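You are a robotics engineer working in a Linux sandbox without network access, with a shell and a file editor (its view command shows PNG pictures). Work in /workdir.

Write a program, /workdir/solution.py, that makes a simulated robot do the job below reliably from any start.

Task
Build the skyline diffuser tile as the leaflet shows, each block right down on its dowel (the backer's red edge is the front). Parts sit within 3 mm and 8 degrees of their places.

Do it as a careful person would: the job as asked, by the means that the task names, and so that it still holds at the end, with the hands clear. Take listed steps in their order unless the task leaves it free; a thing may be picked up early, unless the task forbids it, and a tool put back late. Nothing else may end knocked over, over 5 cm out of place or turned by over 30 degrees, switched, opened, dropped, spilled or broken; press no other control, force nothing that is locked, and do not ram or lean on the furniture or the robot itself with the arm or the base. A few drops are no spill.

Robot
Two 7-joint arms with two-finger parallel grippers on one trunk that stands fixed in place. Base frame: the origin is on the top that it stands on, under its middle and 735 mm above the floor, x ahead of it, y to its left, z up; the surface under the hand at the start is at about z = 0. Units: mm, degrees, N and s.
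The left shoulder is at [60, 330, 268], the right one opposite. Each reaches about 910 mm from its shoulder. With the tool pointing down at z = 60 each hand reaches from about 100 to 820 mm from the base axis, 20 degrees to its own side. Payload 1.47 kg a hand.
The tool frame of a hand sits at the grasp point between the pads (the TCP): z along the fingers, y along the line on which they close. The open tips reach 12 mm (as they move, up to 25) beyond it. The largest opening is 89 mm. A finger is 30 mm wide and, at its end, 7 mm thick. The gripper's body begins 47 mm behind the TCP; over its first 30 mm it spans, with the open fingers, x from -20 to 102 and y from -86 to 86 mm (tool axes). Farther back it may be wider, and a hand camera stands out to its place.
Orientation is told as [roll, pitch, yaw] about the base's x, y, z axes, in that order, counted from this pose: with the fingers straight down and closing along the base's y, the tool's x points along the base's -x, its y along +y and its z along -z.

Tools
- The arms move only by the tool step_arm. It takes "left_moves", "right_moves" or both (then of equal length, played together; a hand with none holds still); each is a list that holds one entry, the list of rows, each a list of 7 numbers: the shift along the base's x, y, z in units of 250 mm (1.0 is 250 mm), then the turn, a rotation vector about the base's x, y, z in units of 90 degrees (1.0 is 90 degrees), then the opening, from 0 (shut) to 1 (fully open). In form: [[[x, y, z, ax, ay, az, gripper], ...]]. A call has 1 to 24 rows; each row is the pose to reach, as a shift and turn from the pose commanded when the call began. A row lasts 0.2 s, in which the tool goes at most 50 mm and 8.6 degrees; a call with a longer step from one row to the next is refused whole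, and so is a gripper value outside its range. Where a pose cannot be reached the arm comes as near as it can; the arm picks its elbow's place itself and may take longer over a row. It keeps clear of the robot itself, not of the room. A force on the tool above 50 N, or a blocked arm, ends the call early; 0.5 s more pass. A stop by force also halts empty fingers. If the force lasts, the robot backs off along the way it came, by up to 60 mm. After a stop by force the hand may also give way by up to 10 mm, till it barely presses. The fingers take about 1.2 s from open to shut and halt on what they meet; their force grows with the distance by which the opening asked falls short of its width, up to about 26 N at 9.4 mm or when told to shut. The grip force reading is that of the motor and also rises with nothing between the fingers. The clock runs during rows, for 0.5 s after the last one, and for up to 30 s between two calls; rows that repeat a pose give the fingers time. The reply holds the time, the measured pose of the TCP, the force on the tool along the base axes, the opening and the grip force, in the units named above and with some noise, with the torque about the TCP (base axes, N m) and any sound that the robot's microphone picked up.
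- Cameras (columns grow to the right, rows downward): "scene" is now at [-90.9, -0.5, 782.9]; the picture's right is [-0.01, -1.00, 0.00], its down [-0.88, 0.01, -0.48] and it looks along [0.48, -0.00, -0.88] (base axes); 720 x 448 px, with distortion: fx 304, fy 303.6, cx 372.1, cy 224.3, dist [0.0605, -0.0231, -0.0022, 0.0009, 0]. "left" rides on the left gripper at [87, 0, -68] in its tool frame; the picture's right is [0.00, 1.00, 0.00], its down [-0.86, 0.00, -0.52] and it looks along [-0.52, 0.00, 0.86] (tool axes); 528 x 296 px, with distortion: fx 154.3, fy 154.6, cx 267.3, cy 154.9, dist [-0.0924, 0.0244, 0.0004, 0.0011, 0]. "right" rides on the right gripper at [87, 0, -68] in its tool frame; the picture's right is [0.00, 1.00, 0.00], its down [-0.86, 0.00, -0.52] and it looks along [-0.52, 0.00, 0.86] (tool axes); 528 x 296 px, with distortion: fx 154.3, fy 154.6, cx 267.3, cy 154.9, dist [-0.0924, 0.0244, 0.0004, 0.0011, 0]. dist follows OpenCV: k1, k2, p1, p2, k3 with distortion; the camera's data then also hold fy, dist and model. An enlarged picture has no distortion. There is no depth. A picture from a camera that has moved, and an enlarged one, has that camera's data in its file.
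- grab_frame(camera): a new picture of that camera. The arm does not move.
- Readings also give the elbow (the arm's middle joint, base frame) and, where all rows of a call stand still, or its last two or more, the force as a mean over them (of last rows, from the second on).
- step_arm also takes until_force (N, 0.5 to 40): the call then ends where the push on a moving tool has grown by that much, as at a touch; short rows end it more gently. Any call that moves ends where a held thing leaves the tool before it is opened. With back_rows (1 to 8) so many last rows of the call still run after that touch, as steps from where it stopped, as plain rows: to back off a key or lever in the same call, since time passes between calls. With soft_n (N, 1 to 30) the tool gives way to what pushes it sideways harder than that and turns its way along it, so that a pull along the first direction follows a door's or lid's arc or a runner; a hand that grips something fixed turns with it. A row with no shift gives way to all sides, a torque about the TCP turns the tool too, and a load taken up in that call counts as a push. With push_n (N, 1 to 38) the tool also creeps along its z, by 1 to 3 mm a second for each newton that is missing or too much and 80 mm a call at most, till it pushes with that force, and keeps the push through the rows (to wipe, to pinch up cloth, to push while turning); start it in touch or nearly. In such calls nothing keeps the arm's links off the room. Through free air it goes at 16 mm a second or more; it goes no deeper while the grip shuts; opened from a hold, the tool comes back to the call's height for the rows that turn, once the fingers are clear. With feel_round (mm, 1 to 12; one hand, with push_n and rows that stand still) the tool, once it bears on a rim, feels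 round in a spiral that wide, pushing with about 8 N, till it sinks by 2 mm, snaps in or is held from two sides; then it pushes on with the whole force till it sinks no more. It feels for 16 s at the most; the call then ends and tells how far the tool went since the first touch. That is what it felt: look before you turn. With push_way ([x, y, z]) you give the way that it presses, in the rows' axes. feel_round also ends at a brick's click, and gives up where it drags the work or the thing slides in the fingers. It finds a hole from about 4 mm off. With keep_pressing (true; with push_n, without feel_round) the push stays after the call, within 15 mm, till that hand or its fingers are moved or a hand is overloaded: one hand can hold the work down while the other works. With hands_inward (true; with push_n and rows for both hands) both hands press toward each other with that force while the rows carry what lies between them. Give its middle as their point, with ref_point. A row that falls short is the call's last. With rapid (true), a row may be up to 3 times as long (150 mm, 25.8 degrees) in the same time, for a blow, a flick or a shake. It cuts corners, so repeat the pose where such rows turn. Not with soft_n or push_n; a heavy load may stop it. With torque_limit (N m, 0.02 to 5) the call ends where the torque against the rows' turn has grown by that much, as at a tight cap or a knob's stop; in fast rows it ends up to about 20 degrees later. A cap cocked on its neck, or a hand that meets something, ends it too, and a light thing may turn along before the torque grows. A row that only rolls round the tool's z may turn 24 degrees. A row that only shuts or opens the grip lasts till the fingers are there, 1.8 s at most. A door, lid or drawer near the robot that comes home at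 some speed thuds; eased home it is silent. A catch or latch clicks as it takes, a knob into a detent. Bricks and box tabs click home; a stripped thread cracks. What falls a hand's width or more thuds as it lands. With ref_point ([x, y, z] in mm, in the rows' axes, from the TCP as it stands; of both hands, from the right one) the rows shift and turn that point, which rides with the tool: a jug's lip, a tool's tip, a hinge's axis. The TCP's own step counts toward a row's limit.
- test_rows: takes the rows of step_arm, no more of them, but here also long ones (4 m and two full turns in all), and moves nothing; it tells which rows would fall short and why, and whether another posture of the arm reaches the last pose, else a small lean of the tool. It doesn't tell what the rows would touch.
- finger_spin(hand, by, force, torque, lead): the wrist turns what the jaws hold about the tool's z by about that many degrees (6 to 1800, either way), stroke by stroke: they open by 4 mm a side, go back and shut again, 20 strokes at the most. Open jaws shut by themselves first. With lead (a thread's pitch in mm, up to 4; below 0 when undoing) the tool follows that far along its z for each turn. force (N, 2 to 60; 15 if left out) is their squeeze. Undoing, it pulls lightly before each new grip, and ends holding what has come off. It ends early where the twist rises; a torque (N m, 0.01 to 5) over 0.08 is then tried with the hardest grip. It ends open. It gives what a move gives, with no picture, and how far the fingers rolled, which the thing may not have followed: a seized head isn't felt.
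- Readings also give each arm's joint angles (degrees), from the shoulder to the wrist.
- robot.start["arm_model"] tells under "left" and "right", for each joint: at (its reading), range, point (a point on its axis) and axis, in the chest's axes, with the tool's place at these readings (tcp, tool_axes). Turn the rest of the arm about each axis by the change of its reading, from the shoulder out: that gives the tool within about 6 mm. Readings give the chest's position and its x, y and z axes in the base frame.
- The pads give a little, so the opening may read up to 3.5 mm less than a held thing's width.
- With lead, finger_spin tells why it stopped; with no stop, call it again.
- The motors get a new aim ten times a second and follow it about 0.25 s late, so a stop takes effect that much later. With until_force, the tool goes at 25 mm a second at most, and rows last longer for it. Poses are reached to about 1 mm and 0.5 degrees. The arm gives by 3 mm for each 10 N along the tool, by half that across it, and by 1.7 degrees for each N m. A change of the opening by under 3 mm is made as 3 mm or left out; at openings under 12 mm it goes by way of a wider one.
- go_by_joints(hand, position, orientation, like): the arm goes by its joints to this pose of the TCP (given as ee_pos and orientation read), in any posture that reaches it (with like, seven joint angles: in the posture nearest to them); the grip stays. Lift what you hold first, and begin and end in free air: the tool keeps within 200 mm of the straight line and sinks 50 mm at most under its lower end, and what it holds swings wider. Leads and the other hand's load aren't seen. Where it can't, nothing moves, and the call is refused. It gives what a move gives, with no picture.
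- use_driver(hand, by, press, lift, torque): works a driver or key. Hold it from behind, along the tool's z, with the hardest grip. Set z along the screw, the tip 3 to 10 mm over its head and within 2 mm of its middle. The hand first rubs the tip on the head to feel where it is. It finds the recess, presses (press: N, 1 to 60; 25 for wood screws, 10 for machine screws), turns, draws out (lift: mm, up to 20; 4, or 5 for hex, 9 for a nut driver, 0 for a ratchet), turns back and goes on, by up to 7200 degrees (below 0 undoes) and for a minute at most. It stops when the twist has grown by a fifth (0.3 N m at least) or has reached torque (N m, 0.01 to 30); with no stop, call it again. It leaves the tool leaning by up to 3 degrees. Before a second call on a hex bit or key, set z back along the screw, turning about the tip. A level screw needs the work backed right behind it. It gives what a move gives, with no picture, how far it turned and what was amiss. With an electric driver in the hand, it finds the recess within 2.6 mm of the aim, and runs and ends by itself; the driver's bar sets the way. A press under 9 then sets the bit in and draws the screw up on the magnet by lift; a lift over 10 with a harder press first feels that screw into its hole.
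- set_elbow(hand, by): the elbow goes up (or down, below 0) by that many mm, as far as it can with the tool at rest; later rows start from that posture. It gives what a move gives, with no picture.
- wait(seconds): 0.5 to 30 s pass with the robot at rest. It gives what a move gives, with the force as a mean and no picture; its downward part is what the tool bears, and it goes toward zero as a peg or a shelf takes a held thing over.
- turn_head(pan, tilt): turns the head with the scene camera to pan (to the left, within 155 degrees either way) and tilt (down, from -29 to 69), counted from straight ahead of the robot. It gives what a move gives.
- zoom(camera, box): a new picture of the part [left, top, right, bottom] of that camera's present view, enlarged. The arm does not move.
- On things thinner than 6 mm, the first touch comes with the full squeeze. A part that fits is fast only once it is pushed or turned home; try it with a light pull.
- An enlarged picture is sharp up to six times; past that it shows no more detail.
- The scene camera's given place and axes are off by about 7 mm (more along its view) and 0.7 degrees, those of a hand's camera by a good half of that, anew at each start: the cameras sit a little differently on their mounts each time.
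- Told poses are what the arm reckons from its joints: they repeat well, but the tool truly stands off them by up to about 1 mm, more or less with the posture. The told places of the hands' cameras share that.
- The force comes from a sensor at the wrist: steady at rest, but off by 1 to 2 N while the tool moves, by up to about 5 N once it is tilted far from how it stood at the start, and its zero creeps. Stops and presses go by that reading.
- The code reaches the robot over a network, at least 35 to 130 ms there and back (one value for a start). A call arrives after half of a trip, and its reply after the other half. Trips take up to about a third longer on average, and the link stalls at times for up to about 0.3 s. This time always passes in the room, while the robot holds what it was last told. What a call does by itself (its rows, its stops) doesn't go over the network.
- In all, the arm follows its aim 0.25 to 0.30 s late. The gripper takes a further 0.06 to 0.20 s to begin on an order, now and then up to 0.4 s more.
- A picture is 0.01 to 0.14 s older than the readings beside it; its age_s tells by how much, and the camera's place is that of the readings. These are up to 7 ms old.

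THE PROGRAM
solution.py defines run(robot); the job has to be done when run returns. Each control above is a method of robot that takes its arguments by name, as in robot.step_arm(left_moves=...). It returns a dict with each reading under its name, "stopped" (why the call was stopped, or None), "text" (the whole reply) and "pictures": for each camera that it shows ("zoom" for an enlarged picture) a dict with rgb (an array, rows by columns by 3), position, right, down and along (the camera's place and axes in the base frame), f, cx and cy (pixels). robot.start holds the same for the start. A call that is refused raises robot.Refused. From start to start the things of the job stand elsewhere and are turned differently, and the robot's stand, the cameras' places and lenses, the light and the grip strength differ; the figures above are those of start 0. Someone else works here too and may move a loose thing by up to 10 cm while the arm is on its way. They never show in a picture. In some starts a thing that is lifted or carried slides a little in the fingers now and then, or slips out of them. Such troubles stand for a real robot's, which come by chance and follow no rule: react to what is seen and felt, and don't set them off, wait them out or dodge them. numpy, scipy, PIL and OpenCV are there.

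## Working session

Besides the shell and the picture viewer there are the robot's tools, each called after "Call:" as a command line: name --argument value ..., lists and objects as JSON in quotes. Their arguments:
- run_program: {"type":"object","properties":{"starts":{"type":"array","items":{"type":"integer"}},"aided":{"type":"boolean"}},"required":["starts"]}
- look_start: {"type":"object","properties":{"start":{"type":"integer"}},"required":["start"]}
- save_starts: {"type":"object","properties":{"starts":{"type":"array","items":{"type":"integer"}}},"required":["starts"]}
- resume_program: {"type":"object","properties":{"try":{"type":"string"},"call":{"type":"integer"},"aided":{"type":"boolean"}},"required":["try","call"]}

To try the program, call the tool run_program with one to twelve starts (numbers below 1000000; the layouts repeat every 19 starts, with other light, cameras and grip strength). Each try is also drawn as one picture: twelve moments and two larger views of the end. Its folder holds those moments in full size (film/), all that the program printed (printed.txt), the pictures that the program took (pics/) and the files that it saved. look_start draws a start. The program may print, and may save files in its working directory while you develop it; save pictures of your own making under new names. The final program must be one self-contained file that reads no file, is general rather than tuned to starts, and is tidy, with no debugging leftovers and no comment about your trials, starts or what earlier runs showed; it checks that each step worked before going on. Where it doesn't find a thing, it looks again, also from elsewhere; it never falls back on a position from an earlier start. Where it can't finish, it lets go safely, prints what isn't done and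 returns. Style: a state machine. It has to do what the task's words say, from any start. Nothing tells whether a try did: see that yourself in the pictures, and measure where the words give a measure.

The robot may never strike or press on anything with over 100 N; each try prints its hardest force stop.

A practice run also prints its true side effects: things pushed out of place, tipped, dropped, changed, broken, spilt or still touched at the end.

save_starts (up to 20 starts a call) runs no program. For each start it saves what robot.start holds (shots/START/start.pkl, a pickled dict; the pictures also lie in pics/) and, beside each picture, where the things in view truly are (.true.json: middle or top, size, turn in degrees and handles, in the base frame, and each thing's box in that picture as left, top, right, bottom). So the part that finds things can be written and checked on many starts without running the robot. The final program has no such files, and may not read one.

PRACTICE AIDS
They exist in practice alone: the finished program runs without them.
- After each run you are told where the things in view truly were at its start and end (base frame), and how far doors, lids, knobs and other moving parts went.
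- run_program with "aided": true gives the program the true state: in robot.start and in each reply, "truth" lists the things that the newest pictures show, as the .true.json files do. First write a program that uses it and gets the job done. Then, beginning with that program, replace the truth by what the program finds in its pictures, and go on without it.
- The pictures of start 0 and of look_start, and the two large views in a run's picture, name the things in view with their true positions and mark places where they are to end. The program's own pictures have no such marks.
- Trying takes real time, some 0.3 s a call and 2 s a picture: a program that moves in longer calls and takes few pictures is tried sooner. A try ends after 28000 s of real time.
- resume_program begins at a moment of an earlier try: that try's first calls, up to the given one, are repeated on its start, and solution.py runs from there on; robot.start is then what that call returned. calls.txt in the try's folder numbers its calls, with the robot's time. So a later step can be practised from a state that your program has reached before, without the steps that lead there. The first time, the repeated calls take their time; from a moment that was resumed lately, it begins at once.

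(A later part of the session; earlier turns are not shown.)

Call:
run_program --starts '[176,177,178,179,180,181,182,183,184,185,186,187]' --aided false

```text
start 176: the program ran to its end; ended at 606 s after 316 calls; force stops 0; side effects: none; picture: runs/035_start176/film.png
truly, at the start (base frame, mm): three-inch tile block middle [376.0, 263.0, 38.0], turned -89.0 degrees; one-inch tile block middle [164.0, 165.0, 13.0], turned -62.0 degrees; four-inch tile block middle [443.0, 237.0, 51.0], turned -85.0 degrees; two-inch tile block middle [170.0, 242.0, 25.0], turned -95.0 degrees; four-inch tile block middle [453.0, -201.0, 51.0], turned -59.0 degrees; two-inch tile block middle [276.0, -228.0, 25.0], turned -68.0 degrees; three-inch tile block middle [347.0, -247.0, 38.0], turned -88.0 degrees; one-inch tile block middle [234.0, -147.0, 13.0], turned -81.0 degrees; one-inch tile block middle [307.0, 198.0, 13.0], turned -68.0 degrees; three-inch tile block middle [322.0, 400.0, 38.0], turned -68.0 degrees; two-inch tile block middle [426.0, 179.0, 25.0], turned -91.0 degrees; four-inch tile block middle [486.0, 365.0, 51.0], turned -77.0 degrees; two-inch tile block middle [385.0, -169.0, 25.0], turned 44.0 degrees; four-inch tile block middle [462.0, -311.0, 51.0], turned -77.0 degrees; one-inch tile block middle [305.0, -165.0, 13.0], turned -93.0 degrees; three-inch tile block middle [197.0, -301.0, 38.0], turned -80.0 degrees
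truly, at the end (base frame, mm): three-inch tile block middle [405.0, 61.0, 50.0], turned -96.0 degrees; one-inch tile block middle [400.0, 22.0, 25.0], turned -96.0 degrees; four-inch tile block middle [366.0, 66.0, 63.0], turned -96.0 degrees; two-inch tile block middle [288.0, 74.0, 37.0], turned -97.0 degrees; four-inch tile block middle [396.0, -16.0, 63.0], turned -7.0 degrees; two-inch tile block middle [318.0, -8.0, 37.0], turned -96.0 degrees; three-inch tile block middle [274.0, -42.0, 50.0], turned -96.0 degrees; one-inch tile block middle [280.0, -3.0, 25.0], turned -96.0 degrees; one-inch tile block middle [327.0, 70.0, 25.0], turned -96.0 degrees; three-inch tile block middle [323.0, 32.0, 50.0], turned -96.0 degrees; two-inch tile block middle [361.0, 27.0, 37.0], turned -96.0 degrees; four-inch tile block middle [284.0, 36.0, 63.0], turned -96.0 degrees; two-inch tile block middle [391.0, -55.0, 37.0], turned 83.0 degrees; four-inch tile block middle [314.0, -46.0, 63.0], turned -97.0 degrees; one-inch tile block middle [353.0, -51.0, 25.0], turned -97.0 degrees; three-inch tile block middle [357.0, -12.0, 50.0], turned -96.0 degrees
The tile is built: all sixteen blocks are down on their dowels.

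start 177: the program ran to its end; ended at 609 s after 327 calls; force stops 0; side effects: none; picture: runs/035_start177/film.png
truly, at the start (base frame, mm): three-inch tile block middle [332.0, 319.0, 38.0], turned -84.0 degrees; one-inch tile block middle [124.0, 143.0, 13.0], turned 161.0 degrees; four-inch tile block middle [451.0, 246.0, 51.0], turned -101.0 degrees; two-inch tile block middle [140.0, 253.0, 25.0], turned -121.0 degrees; four-inch tile block middle [367.0, -210.0, 51.0], turned -99.0 degrees; two-inch tile block middle [101.0, -151.0, 25.0], turned -111.0 degrees; three-inch tile block middle [285.0, -188.0, 38.0], turned 99.0 degrees; one-inch tile block middle [207.0, -102.0, 13.0], turned -93.0 degrees; one-inch tile block middle [324.0, 198.0, 13.0], turned -91.0 degrees; three-inch tile block middle [363.0, 454.0, 38.0], turned 133.0 degrees; two-inch tile block middle [382.0, 220.0, 25.0], turned -79.0 degrees; four-inch tile block middle [464.0, 398.0, 51.0], turned -80.0 degrees; two-inch tile block middle [347.0, -97.0, 25.0], turned 174.0 degrees; four-inch tile block middle [355.0, -315.0, 51.0], turned -115.0 degrees; one-inch tile block middle [278.0, -127.0, 13.0], turned -76.0 degrees; three-inch tile block middle [179.0, -289.0, 38.0], turned -90.0 degrees
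truly, at the end (base frame, mm): three-inch tile block middle [354.0, 111.0, 50.0], turned -97.0 degrees; one-inch tile block middle [349.0, 73.0, 25.0], turned 174.0 degrees; four-inch tile block middle [315.0, 116.0, 63.0], turned -97.0 degrees; two-inch tile block middle [267.0, 43.0, 37.0], turned 173.0 degrees; four-inch tile block middle [262.0, 5.0, 63.0], turned -97.0 degrees; two-inch tile block middle [237.0, 125.0, 37.0], turned -97.0 degrees; three-inch tile block middle [224.0, 9.0, 50.0], turned 84.0 degrees; one-inch tile block middle [301.0, 0.0, 25.0], turned -96.0 degrees; one-inch tile block middle [276.0, 121.0, 25.0], turned -95.0 degrees; three-inch tile block middle [272.0, 82.0, 50.0], turned 173.0 degrees; two-inch tile block middle [310.0, 77.0, 37.0], turned -96.0 degrees; four-inch tile block middle [345.0, 34.0, 63.0], turned -96.0 degrees; two-inch tile block middle [341.0, -4.0, 37.0], turned 174.0 degrees; four-inch tile block middle [232.0, 86.0, 63.0], turned -97.0 degrees; one-inch tile block middle [228.0, 48.0, 25.0], turned -97.0 degrees; three-inch tile block middle [305.0, 39.0, 50.0], turned -96.0 degrees
One brown one-inch block could not be taken where it was seen; looking again.
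The tile is built: all sixteen blocks are down on their dowels.

start 178: the program ran to its end; ended at 583 s after 309 calls; force stops 0; side effects: none; picture: runs/035_start178/film.png
truly, at the start (base frame, mm): three-inch tile block middle [418.0, 256.0, 38.0], turned -103.0 degrees; one-inch tile block middle [250.0, 202.0, 13.0], turned -97.0 degrees; four-inch tile block middle [574.0, 205.0, 51.0], turned -91.0 degrees; two-inch tile block middle [202.0, 284.0, 25.0], turned -51.0 degrees; four-inch tile block middle [412.0, -238.0, 51.0], turned -100.0 degrees; two-inch tile block middle [193.0, -223.0, 25.0], turned -70.0 degrees; three-inch tile block middle [299.0, -237.0, 38.0], turned -72.0 degrees; one-inch tile block middle [192.0, -16.0, 13.0], turned -143.0 degrees; one-inch tile block middle [366.0, 164.0, 13.0], turned -116.0 degrees; three-inch tile block middle [370.0, 343.0, 38.0], turned -120.0 degrees; two-inch tile block middle [430.0, 187.0, 25.0], turned -105.0 degrees; four-inch tile block middle [563.0, 295.0, 51.0], turned -107.0 degrees; two-inch tile block middle [405.0, -138.0, 25.0], turned -102.0 degrees; four-inch tile block middle [397.0, -306.0, 51.0], turned -69.0 degrees; one-inch tile block middle [221.0, -133.0, 13.0], turned -82.0 degrees; three-inch tile block middle [236.0, -301.0, 38.0], turned -86.0 degrees
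truly, at the end (base frame, mm): three-inch tile block middle [405.0, 61.0, 50.0], turned -97.0 degrees; one-inch tile block middle [327.0, 70.0, 25.0], turned -97.0 degrees; four-inch tile block middle [284.0, 36.0, 63.0], turned -97.0 degrees; two-inch tile block middle [289.0, 75.0, 37.0], turned -96.0 degrees; four-inch tile block middle [313.0, -45.0, 63.0], turned -97.0 degrees; two-inch tile block middle [317.0, -7.0, 37.0], turned -97.0 degrees; three-inch tile block middle [275.0, -41.0, 50.0], turned -97.0 degrees; one-inch tile block middle [279.0, -2.0, 25.0], turned 173.0 degrees; one-inch tile block middle [400.0, 22.0, 25.0], turned -97.0 degrees; three-inch tile block middle [322.0, 31.0, 50.0], turned -97.0 degrees; two-inch tile block middle [361.0, 27.0, 37.0], turned -97.0 degrees; four-inch tile block middle [366.0, 66.0, 63.0], turned 173.0 degrees; two-inch tile block middle [391.0, -55.0, 37.0], turned -97.0 degrees; four-inch tile block middle [396.0, -16.0, 63.0], turned -7.0 degrees; one-inch tile block middle [352.0, -51.0, 25.0], turned -96.0 degrees; three-inch tile block middle [357.0, -11.0, 50.0], turned -97.0 degrees
The tile is built: all sixteen blocks are down on their dowels.

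start 179: the program ran to its end; ended at 599 s after 309 calls; force stops 0; side effects: none; picture: runs/035_start179/film.png
truly, at the start (base frame, mm): three-inch tile block middle [384.0, 250.0, 38.0], turned 173.0 degrees; one-inch tile block middle [247.0, 229.0, 13.0], turned -84.0 degrees; four-inch tile block middle [472.0, 265.0, 51.0], turned -95.0 degrees; two-inch tile block middle [172.0, 195.0, 25.0], turned -131.0 degrees; four-inch tile block middle [409.0, -263.0, 51.0], turned 21.0 degrees; two-inch tile block middle [313.0, -310.0, 25.0], turned 84.0 degrees; three-inch tile block middle [320.0, -240.0, 38.0], turned -85.0 degrees; one-inch tile block middle [168.0, -140.0, 13.0], turned -110.0 degrees; one-inch tile block middle [283.0, 158.0, 13.0], turned -75.0 degrees; three-inch tile block middle [336.0, 333.0, 38.0], turned -115.0 degrees; two-inch tile block middle [447.0, 201.0, 25.0], turned -103.0 degrees; four-inch tile block middle [454.0, 345.0, 51.0], turned -132.0 degrees; two-inch tile block middle [378.0, -179.0, 25.0], turned -92.0 degrees; four-inch tile block middle [387.0, -374.0, 51.0], turned -82.0 degrees; one-inch tile block middle [294.0, -127.0, 13.0], turned -88.0 degrees; three-inch tile block middle [217.0, -351.0, 38.0], turned -121.0 degrees
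truly, at the end (base frame, mm): three-inch tile block middle [404.0, 61.0, 50.0], turned 173.0 degrees; one-inch tile block middle [399.0, 22.0, 25.0], turned -96.0 degrees; four-inch tile block middle [365.0, 66.0, 63.0], turned -97.0 degrees; two-inch tile block middle [287.0, 75.0, 37.0], turned -96.0 degrees; four-inch tile block middle [312.0, -46.0, 63.0], turned -6.0 degrees; two-inch tile block middle [317.0, -7.0, 37.0], turned 84.0 degrees; three-inch tile block middle [274.0, -42.0, 50.0], turned -96.0 degrees; one-inch tile block middle [278.0, -3.0, 25.0], turned -97.0 degrees; one-inch tile block middle [326.0, 70.0, 25.0], turned -96.0 degrees; three-inch tile block middle [322.0, 31.0, 50.0], turned -96.0 degrees; two-inch tile block middle [361.0, 27.0, 37.0], turned -6.0 degrees; four-inch tile block middle [283.0, 36.0, 63.0], turned -97.0 degrees; two-inch tile block middle [390.0, -55.0, 37.0], turned -96.0 degrees; four-inch tile block middle [394.0, -16.0, 63.0], turned -96.0 degrees; one-inch tile block middle [351.0, -51.0, 25.0], turned -96.0 degrees; three-inch tile block middle [356.0, -11.0, 50.0], turned 174.0 degrees
The tile is built: all sixteen blocks are down on their dowels.

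start 180: the program ran to its end; ended at 705 s after 358 calls; force stops 0; side effects: none; picture: runs/035_start180/film.png
truly, at the start (base frame, mm): three-inch tile block middle [256.0, 265.0, 38.0], turned -101.0 degrees; one-inch tile block middle [156.0, 226.0, 13.0], turned -91.0 degrees; four-inch tile block middle [334.0, 253.0, 51.0], turned -98.0 degrees; two-inch tile block middle [122.0, 167.0, 25.0], turned -97.0 degrees; four-inch tile block middle [301.0, -259.0, 51.0], turned -108.0 degrees; two-inch tile block middle [22.0, -185.0, 25.0], turned -100.0 degrees; three-inch tile block middle [216.0, -251.0, 38.0], turned -94.0 degrees; one-inch tile block middle [67.0, -95.0, 13.0], turned -83.0 degrees; one-inch tile block middle [294.0, 167.0, 13.0], turned -96.0 degrees; three-inch tile block middle [337.0, 315.0, 38.0], turned -99.0 degrees; two-inch tile block middle [354.0, 164.0, 25.0], turned -86.0 degrees; four-inch tile block middle [458.0, 235.0, 51.0], turned -69.0 degrees; two-inch tile block middle [330.0, -175.0, 25.0], turned -93.0 degrees; four-inch tile block middle [326.0, -325.0, 51.0], turned -104.0 degrees; one-inch tile block middle [170.0, -175.0, 13.0], turned -96.0 degrees; three-inch tile block middle [245.0, -342.0, 38.0], turned -102.0 degrees
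truly, at the end (base frame, mm): three-inch tile block middle [222.0, 31.0, 50.0], turned -97.0 degrees; one-inch tile block middle [227.0, 70.0, 25.0], turned -96.0 degrees; four-inch tile block middle [266.0, 66.0, 63.0], turned -97.0 degrees; two-inch tile block middle [188.0, 74.0, 37.0], turned -97.0 degrees; four-inch tile block middle [296.0, -17.0, 63.0], turned -97.0 degrees; two-inch tile block middle [218.0, -7.0, 37.0], turned -97.0 degrees; three-inch tile block middle [175.0, -42.0, 50.0], turned -96.0 degrees; one-inch tile block middle [179.0, -3.0, 25.0], turned -97.0 degrees; one-inch tile block middle [299.0, 22.0, 25.0], turned 174.0 degrees; three-inch tile block middle [304.0, 61.0, 50.0], turned -97.0 degrees; two-inch tile block middle [261.0, 27.0, 37.0], turned -96.0 degrees; four-inch tile block middle [184.0, 36.0, 63.0], turned -97.0 degrees; two-inch tile block middle [291.0, -55.0, 37.0], turned -97.0 degrees; four-inch tile block middle [213.0, -46.0, 63.0], turned -97.0 degrees; one-inch tile block middle [252.0, -51.0, 25.0], turned -96.0 degrees; three-inch tile block middle [257.0, -12.0, 50.0], turned -97.0 degrees
The tile is built: all sixteen blocks are down on their dowels.

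start 181: the program ran to its end; ended at 732 s after 381 calls; force stops 0; side effects: none; picture: runs/035_start181/film.png
truly, at the start (base frame, mm): three-inch tile block middle [357.0, 169.0, 38.0], turned -87.0 degrees; one-inch tile block middle [271.0, 84.0, 13.0], turned -107.0 degrees; four-inch tile block middle [445.0, 170.0, 51.0], turned -95.0 degrees; two-inch tile block middle [166.0, 40.0, 25.0], turned -104.0 degrees; four-inch tile block middle [427.0, -339.0, 51.0], turned -108.0 degrees; two-inch tile block middle [115.0, -241.0, 25.0], turned -74.0 degrees; three-inch tile block middle [316.0, -339.0, 38.0], turned 34.0 degrees; one-inch tile block middle [126.0, -177.0, 13.0], turned -81.0 degrees; one-inch tile block middle [378.0, 98.0, 13.0], turned -137.0 degrees; three-inch tile block middle [324.0, 280.0, 38.0], turned -88.0 degrees; two-inch tile block middle [447.0, 78.0, 25.0], turned -111.0 degrees; four-inch tile block middle [457.0, 269.0, 51.0], turned -136.0 degrees; two-inch tile block middle [453.0, -231.0, 25.0], turned -117.0 degrees; four-inch tile block middle [382.0, -466.0, 51.0], turned -99.0 degrees; one-inch tile block middle [386.0, -273.0, 13.0], turned -69.0 degrees; three-inch tile block middle [301.0, -420.0, 38.0], turned -96.0 degrees
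truly, at the end (base frame, mm): three-inch tile block middle [405.0, -39.0, 50.0], turned -97.0 degrees; one-inch tile block middle [327.0, -30.0, 25.0], turned -97.0 degrees; four-inch tile block middle [366.0, -34.0, 63.0], turned -96.0 degrees; two-inch tile block middle [289.0, -25.0, 37.0], turned -97.0 degrees; four-inch tile block middle [314.0, -146.0, 63.0], turned -97.0 degrees; two-inch tile block middle [318.0, -107.0, 37.0], turned 173.0 degrees; three-inch tile block middle [357.0, -112.0, 50.0], turned -7.0 degrees; one-inch tile block middle [279.0, -103.0, 25.0], turned -97.0 degrees; one-inch tile block middle [400.0, -77.0, 25.0], turned -96.0 degrees; three-inch tile block middle [323.0, -68.0, 50.0], turned -96.0 degrees; two-inch tile block middle [361.0, -73.0, 37.0], turned -97.0 degrees; four-inch tile block middle [284.0, -64.0, 63.0], turned -96.0 degrees; two-inch tile block middle [391.0, -155.0, 37.0], turned -97.0 degrees; four-inch tile block middle [396.0, -116.0, 63.0], turned -97.0 degrees; one-inch tile block middle [352.0, -151.0, 25.0], turned -97.0 degrees; three-inch tile block middle [275.0, -142.0, 50.0], turned -97.0 degrees
One grey two-inch block sits askew or has slid in the fingers; allowing for that.
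One pale four-inch block fell from the hand; looking for it.
The tile is built: all sixteen blocks are down on their dowels.

start 182: the program ran to its end; ended at 621 s after 315 calls; force stops 0; side effects: none; picture: runs/035_start182/film.png
truly, at the start (base frame, mm): three-inch tile block middle [353.0, 263.0, 38.0], turned -88.0 degrees; one-inch tile block middle [283.0, 158.0, 13.0], turned -87.0 degrees; four-inch tile block middle [515.0, 257.0, 51.0], turned -116.0 degrees; two-inch tile block middle [211.0, 166.0, 25.0], turned -124.0 degrees; four-inch tile block middle [378.0, -257.0, 51.0], turned -123.0 degrees; two-inch tile block middle [188.0, -206.0, 25.0], turned -94.0 degrees; three-inch tile block middle [294.0, -253.0, 38.0], turned -86.0 degrees; one-inch tile block middle [127.0, -54.0, 13.0], turned -126.0 degrees; one-inch tile block middle [341.0, 157.0, 13.0], turned -96.0 degrees; three-inch tile block middle [317.0, 345.0, 38.0], turned -75.0 degrees; two-inch tile block middle [485.0, 190.0, 25.0], turned 89.0 degrees; four-inch tile block middle [448.0, 262.0, 51.0], turned -104.0 degrees; two-inch tile block middle [417.0, -142.0, 25.0], turned -97.0 degrees; four-inch tile block middle [303.0, -381.0, 51.0], turned -91.0 degrees; one-inch tile block middle [291.0, -176.0, 13.0], turned -100.0 degrees; three-inch tile block middle [215.0, -352.0, 38.0], turned -86.0 degrees
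truly, at the end (base frame, mm): three-inch tile block middle [405.0, 61.0, 50.0], turned -97.0 degrees; one-inch tile block middle [279.0, -3.0, 25.0], turned -97.0 degrees; four-inch tile block middle [396.0, -16.0, 63.0], turned -97.0 degrees; two-inch tile block middle [289.0, 75.0, 37.0], turned -97.0 degrees; four-inch tile block middle [314.0, -45.0, 63.0], turned -97.0 degrees; two-inch tile block middle [318.0, -7.0, 37.0], turned -97.0 degrees; three-inch tile block middle [275.0, -41.0, 50.0], turned -97.0 degrees; one-inch tile block middle [400.0, 23.0, 25.0], turned 173.0 degrees; one-inch tile block middle [327.0, 71.0, 25.0], turned -97.0 degrees; three-inch tile block middle [323.0, 32.0, 50.0], turned -97.0 degrees; two-inch tile block middle [362.0, 28.0, 37.0], turned 83.0 degrees; four-inch tile block middle [366.0, 66.0, 63.0], turned -97.0 degrees; two-inch tile block middle [391.0, -54.0, 37.0], turned -97.0 degrees; four-inch tile block middle [284.0, 36.0, 63.0], turned -97.0 degrees; one-inch tile block middle [352.0, -50.0, 25.0], turned -96.0 degrees; three-inch tile block middle [357.0, -11.0, 50.0], turned -97.0 degrees
The tile is built: all sixteen blocks are down on their dowels.

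start 183: the program ran to its end; ended at 619 s after 315 calls; force stops 0; side effects: none; picture: runs/035_start183/film.png
truly, at the start (base frame, mm): three-inch tile block middle [386.0, 257.0, 38.0], turned -80.0 degrees; one-inch tile block middle [155.0, 89.0, 13.0], turned -79.0 degrees; four-inch tile block middle [561.0, 177.0, 51.0], turned -102.0 degrees; two-inch tile block middle [219.0, 278.0, 25.0], turned -121.0 degrees; four-inch tile block middle [434.0, -235.0, 51.0], turned -95.0 degrees; two-inch tile block middle [194.0, -266.0, 25.0], turned -99.0 degrees; three-inch tile block middle [377.0, -244.0, 38.0], turned -92.0 degrees; one-inch tile block middle [219.0, -149.0, 13.0], turned -99.0 degrees; one-inch tile block middle [291.0, 155.0, 13.0], turned -100.0 degrees; three-inch tile block middle [399.0, 329.0, 38.0], turned -103.0 degrees; two-inch tile block middle [462.0, 195.0, 25.0], turned -95.0 degrees; four-inch tile block middle [463.0, 267.0, 51.0], turned -97.0 degrees; two-inch tile block middle [398.0, -161.0, 25.0], turned -140.0 degrees; four-inch tile block middle [378.0, -315.0, 51.0], turned 36.0 degrees; one-inch tile block middle [315.0, -200.0, 13.0], turned -73.0 degrees; three-inch tile block middle [219.0, -327.0, 38.0], turned -108.0 degrees
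truly, at the end (base frame, mm): three-inch tile block middle [404.0, 61.0, 50.0], turned -97.0 degrees; one-inch tile block middle [279.0, -3.0, 25.0], turned -97.0 degrees; four-inch tile block middle [284.0, 36.0, 63.0], turned -97.0 degrees; two-inch tile block middle [287.0, 75.0, 37.0], turned -97.0 degrees; four-inch tile block middle [396.0, -16.0, 63.0], turned -97.0 degrees; two-inch tile block middle [317.0, -7.0, 37.0], turned -7.0 degrees; three-inch tile block middle [274.0, -42.0, 50.0], turned -97.0 degrees; one-inch tile block middle [352.0, -51.0, 25.0], turned -97.0 degrees; one-inch tile block middle [327.0, 70.0, 25.0], turned -97.0 degrees; three-inch tile block middle [322.0, 31.0, 50.0], turned -97.0 degrees; two-inch tile block middle [361.0, 27.0, 37.0], turned -97.0 degrees; four-inch tile block middle [365.0, 66.0, 63.0], turned -97.0 degrees; two-inch tile block middle [391.0, -54.0, 37.0], turned -97.0 degrees; four-inch tile block middle [313.0, -46.0, 63.0], turned 83.0 degrees; one-inch tile block middle [400.0, 23.0, 25.0], turned -97.0 degrees; three-inch tile block middle [356.0, -11.0, 50.0], turned -97.0 degrees
The tile is built: all sixteen blocks are down on their dowels.

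start 184: the program ran to its end; ended at 638 s after 335 calls; force stops 0; side effects: none; picture: runs/035_start184/film.png
truly, at the start (base frame, mm): three-inch tile block middle [376.0, 279.0, 38.0], turned -79.0 degrees; one-inch tile block middle [282.0, 219.0, 13.0], turned -132.0 degrees; four-inch tile block middle [462.0, 237.0, 51.0], turned 16.0 degrees; two-inch tile block middle [217.0, 199.0, 25.0], turned -96.0 degrees; four-inch tile block middle [450.0, -247.0, 51.0], turned -84.0 degrees; two-inch tile block middle [152.0, -245.0, 25.0], turned -100.0 degrees; three-inch tile block middle [381.0, -251.0, 38.0], turned -72.0 degrees; one-inch tile block middle [160.0, -49.0, 13.0], turned -110.0 degrees; one-inch tile block middle [346.0, 181.0, 13.0], turned 84.0 degrees; three-inch tile block middle [477.0, 312.0, 38.0], turned -79.0 degrees; two-inch tile block middle [416.0, 153.0, 25.0], turned -87.0 degrees; four-inch tile block middle [560.0, 194.0, 51.0], turned -131.0 degrees; two-inch tile block middle [382.0, -183.0, 25.0], turned -81.0 degrees; four-inch tile block middle [472.0, -337.0, 51.0], turned -68.0 degrees; one-inch tile block middle [241.0, -182.0, 13.0], turned -100.0 degrees; three-inch tile block middle [298.0, -256.0, 38.0], turned -125.0 degrees
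truly, at the end (base frame, mm): three-inch tile block middle [403.0, 62.0, 50.0], turned -96.0 degrees; one-inch tile block middle [400.0, 23.0, 25.0], turned -97.0 degrees; four-inch tile block middle [365.0, 66.0, 63.0], turned -7.0 degrees; two-inch tile block middle [287.0, 74.0, 37.0], turned -96.0 degrees; four-inch tile block middle [395.0, -16.0, 63.0], turned -96.0 degrees; two-inch tile block middle [317.0, -7.0, 37.0], turned 84.0 degrees; three-inch tile block middle [274.0, -42.0, 50.0], turned -96.0 degrees; one-inch tile block middle [279.0, -3.0, 25.0], turned -97.0 degrees; one-inch tile block middle [326.0, 70.0, 25.0], turned 83.0 degrees; three-inch tile block middle [321.0, 31.0, 50.0], turned -96.0 degrees; two-inch tile block middle [360.0, 27.0, 37.0], turned -97.0 degrees; four-inch tile block middle [283.0, 36.0, 63.0], turned 173.0 degrees; two-inch tile block middle [390.0, -55.0, 37.0], turned -96.0 degrees; four-inch tile block middle [313.0, -46.0, 63.0], turned -6.0 degrees; one-inch tile block middle [352.0, -51.0, 25.0], turned -97.0 degrees; three-inch tile block middle [356.0, -12.0, 50.0], turned -96.0 degrees
One brown one-inch block sits askew or has slid in the fingers; allowing for that.
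One grey two-inch block fell from the hand; looking for it.
One grey two-inch block sits askew or has slid in the fingers; allowing for that.
The tile is built: all sixteen blocks are down on their dowels.

start 185: the program ran to its end; ended at 635 s after 338 calls; force stops 0; side effects: none; picture: runs/035_start185/film.png
truly, at the start (base frame, mm): three-inch tile block middle [512.0, 149.0, 38.0], turned -98.0 degrees; one-inch tile block middle [268.0, 232.0, 13.0], turned -85.0 degrees; four-inch tile block middle [544.0, 218.0, 51.0], turned -89.0 degrees; two-inch tile block middle [174.0, 238.0, 25.0], turned -111.0 degrees; four-inch tile block middle [411.0, -264.0, 51.0], turned -106.0 degrees; two-inch tile block middle [160.0, -208.0, 25.0], turned -63.0 degrees; three-inch tile block middle [352.0, -266.0, 38.0], turned -89.0 degrees; one-inch tile block middle [262.0, -208.0, 13.0], turned 161.0 degrees; one-inch tile block middle [348.0, 154.0, 13.0], turned -112.0 degrees; three-inch tile block middle [389.0, 265.0, 38.0], turned -104.0 degrees; two-inch tile block middle [424.0, 162.0, 25.0], turned -86.0 degrees; four-inch tile block middle [459.0, 321.0, 51.0], turned -91.0 degrees; two-inch tile block middle [387.0, -159.0, 25.0], turned -93.0 degrees; four-inch tile block middle [387.0, -350.0, 51.0], turned -91.0 degrees; one-inch tile block middle [290.0, -133.0, 13.0], turned -71.0 degrees; three-inch tile block middle [229.0, -315.0, 38.0], turned -66.0 degrees
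truly, at the end (base frame, mm): three-inch tile block middle [323.0, 32.0, 50.0], turned -97.0 degrees; one-inch tile block middle [327.0, 70.0, 25.0], turned -97.0 degrees; four-inch tile block middle [366.0, 65.0, 63.0], turned -97.0 degrees; two-inch tile block middle [288.0, 75.0, 37.0], turned -97.0 degrees; four-inch tile block middle [314.0, -46.0, 63.0], turned -97.0 degrees; two-inch tile block middle [318.0, -7.0, 37.0], turned -97.0 degrees; three-inch tile block middle [274.0, -42.0, 50.0], turned -97.0 degrees; one-inch tile block middle [279.0, -3.0, 25.0], turned 173.0 degrees; one-inch tile block middle [400.0, 22.0, 25.0], turned -97.0 degrees; three-inch tile block middle [405.0, 61.0, 50.0], turned -97.0 degrees; two-inch tile block middle [362.0, 27.0, 37.0], turned -97.0 degrees; four-inch tile block middle [283.0, 36.0, 63.0], turned -97.0 degrees; two-inch tile block middle [391.0, -55.0, 37.0], turned -96.0 degrees; four-inch tile block middle [396.0, -17.0, 63.0], turned -97.0 degrees; one-inch tile block middle [353.0, -51.0, 25.0], turned -97.0 degrees; three-inch tile block middle [357.0, -12.0, 50.0], turned -97.0 degrees
One brown one-inch block could not be taken where it was seen; looking again.
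The tile is built: all sixteen blocks are down on their dowels.

start 186: the program ran to its end; ended at 726 s after 367 calls; force stops 0; side effects: none; picture: runs/035_start186/film.png
truly, at the start (base frame, mm): three-inch tile block middle [362.0, 275.0, 38.0], turned -111.0 degrees; one-inch tile block middle [170.0, 114.0, 13.0], turned -133.0 degrees; four-inch tile block middle [447.0, 235.0, 51.0], turned -101.0 degrees; two-inch tile block middle [209.0, 187.0, 25.0], turned -99.0 degrees; four-inch tile block middle [430.0, -240.0, 51.0], turned -100.0 degrees; two-inch tile block middle [219.0, -255.0, 25.0], turned -77.0 degrees; three-inch tile block middle [342.0, -238.0, 38.0], turned 69.0 degrees; one-inch tile block middle [191.0, -129.0, 13.0], turned -130.0 degrees; one-inch tile block middle [330.0, 171.0, 13.0], turned -69.0 degrees; three-inch tile block middle [260.0, 362.0, 38.0], turned -71.0 degrees; two-inch tile block middle [510.0, 179.0, 25.0], turned -95.0 degrees; four-inch tile block middle [525.0, 244.0, 51.0], turned -105.0 degrees; two-inch tile block middle [394.0, -164.0, 25.0], turned -108.0 degrees; four-inch tile block middle [411.0, -305.0, 51.0], turned -73.0 degrees; one-inch tile block middle [269.0, -176.0, 13.0], turned -117.0 degrees; three-inch tile block middle [297.0, -361.0, 38.0], turned -82.0 degrees
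truly, at the end (base frame, mm): three-inch tile block middle [404.0, 61.0, 50.0], turned -96.0 degrees; one-inch tile block middle [279.0, -3.0, 25.0], turned -96.0 degrees; four-inch tile block middle [366.0, 66.0, 63.0], turned -97.0 degrees; two-inch tile block middle [288.0, 74.0, 37.0], turned -97.0 degrees; four-inch tile block middle [314.0, -46.0, 63.0], turned -97.0 degrees; two-inch tile block middle [318.0, -8.0, 37.0], turned -97.0 degrees; three-inch tile block middle [275.0, -42.0, 50.0], turned 83.0 degrees; one-inch tile block middle [400.0, 23.0, 25.0], turned -97.0 degrees; one-inch tile block middle [327.0, 70.0, 25.0], turned -97.0 degrees; three-inch tile block middle [323.0, 31.0, 50.0], turned -7.0 degrees; two-inch tile block middle [361.0, 27.0, 37.0], turned 173.0 degrees; four-inch tile block middle [284.0, 36.0, 63.0], turned 173.0 degrees; two-inch tile block middle [391.0, -55.0, 37.0], turned -97.0 degrees; four-inch tile block middle [396.0, -16.0, 63.0], turned -7.0 degrees; one-inch tile block middle [352.0, -50.0, 25.0], turned -97.0 degrees; three-inch tile block middle [357.0, -11.0, 50.0], turned -97.0 degrees
One brown one-inch block could not be taken where it was seen; looking again.
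One grey two-inch block could not be taken where it was seen; looking again.
The tile is built: all sixteen blocks are down on their dowels.

start 187: the program ran to its end; ended at 574 s after 310 calls; force stops 0; side effects: none; picture: runs/035_start187/film.png
truly, at the start (base frame, mm): three-inch tile block middle [377.0, 244.0, 38.0], turned -75.0 degrees; one-inch tile block middle [227.0, 195.0, 13.0], turned -67.0 degrees; four-inch tile block middle [448.0, 247.0, 51.0], turned -175.0 degrees; two-inch tile block middle [248.0, 280.0, 25.0], turned -101.0 degrees; four-inch tile block middle [414.0, -257.0, 51.0], turned -119.0 degrees; two-inch tile block middle [229.0, -265.0, 25.0], turned -88.0 degrees; three-inch tile block middle [185.0, -139.0, 38.0], turned -94.0 degrees; one-inch tile block middle [140.0, -39.0, 13.0], turned -83.0 degrees; one-inch tile block middle [299.0, 215.0, 13.0], turned -67.0 degrees; three-inch tile block middle [319.0, 332.0, 38.0], turned -79.0 degrees; two-inch tile block middle [439.0, 175.0, 25.0], turned -88.0 degrees; four-inch tile block middle [483.0, 363.0, 51.0], turned -85.0 degrees; two-inch tile block middle [396.0, -138.0, 25.0], turned -125.0 degrees; four-inch tile block middle [386.0, -365.0, 51.0], turned -68.0 degrees; one-inch tile block middle [272.0, -131.0, 13.0], turned -63.0 degrees; three-inch tile block middle [316.0, -337.0, 38.0], turned -127.0 degrees
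truly, at the end (base frame, mm): three-inch tile block middle [404.0, 63.0, 50.0], turned -97.0 degrees; one-inch tile block middle [326.0, 71.0, 25.0], turned -97.0 degrees; four-inch tile block middle [365.0, 67.0, 63.0], turned 173.0 degrees; two-inch tile block middle [288.0, 76.0, 37.0], turned -97.0 degrees; four-inch tile block middle [313.0, -45.0, 63.0], turned -97.0 degrees; two-inch tile block middle [318.0, -6.0, 37.0], turned -97.0 degrees; three-inch tile block middle [274.0, -41.0, 50.0], turned -97.0 degrees; one-inch tile block middle [278.0, -2.0, 25.0], turned -96.0 degrees; one-inch tile block middle [399.0, 24.0, 25.0], turned -97.0 degrees; three-inch tile block middle [322.0, 32.0, 50.0], turned -97.0 degrees; two-inch tile block middle [360.0, 28.0, 37.0], turned -97.0 degrees; four-inch tile block middle [283.0, 37.0, 63.0], turned -97.0 degrees; two-inch tile block middle [390.0, -54.0, 37.0], turned -97.0 degrees; four-inch tile block middle [395.0, -15.0, 63.0], turned -97.0 degrees; one-inch tile block middle [352.0, -49.0, 25.0], turned -96.0 degrees; three-inch tile block middle [356.0, -11.0, 50.0], turned -96.0 degrees
The tile is built: all sixteen blocks are down on their dowels.
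```

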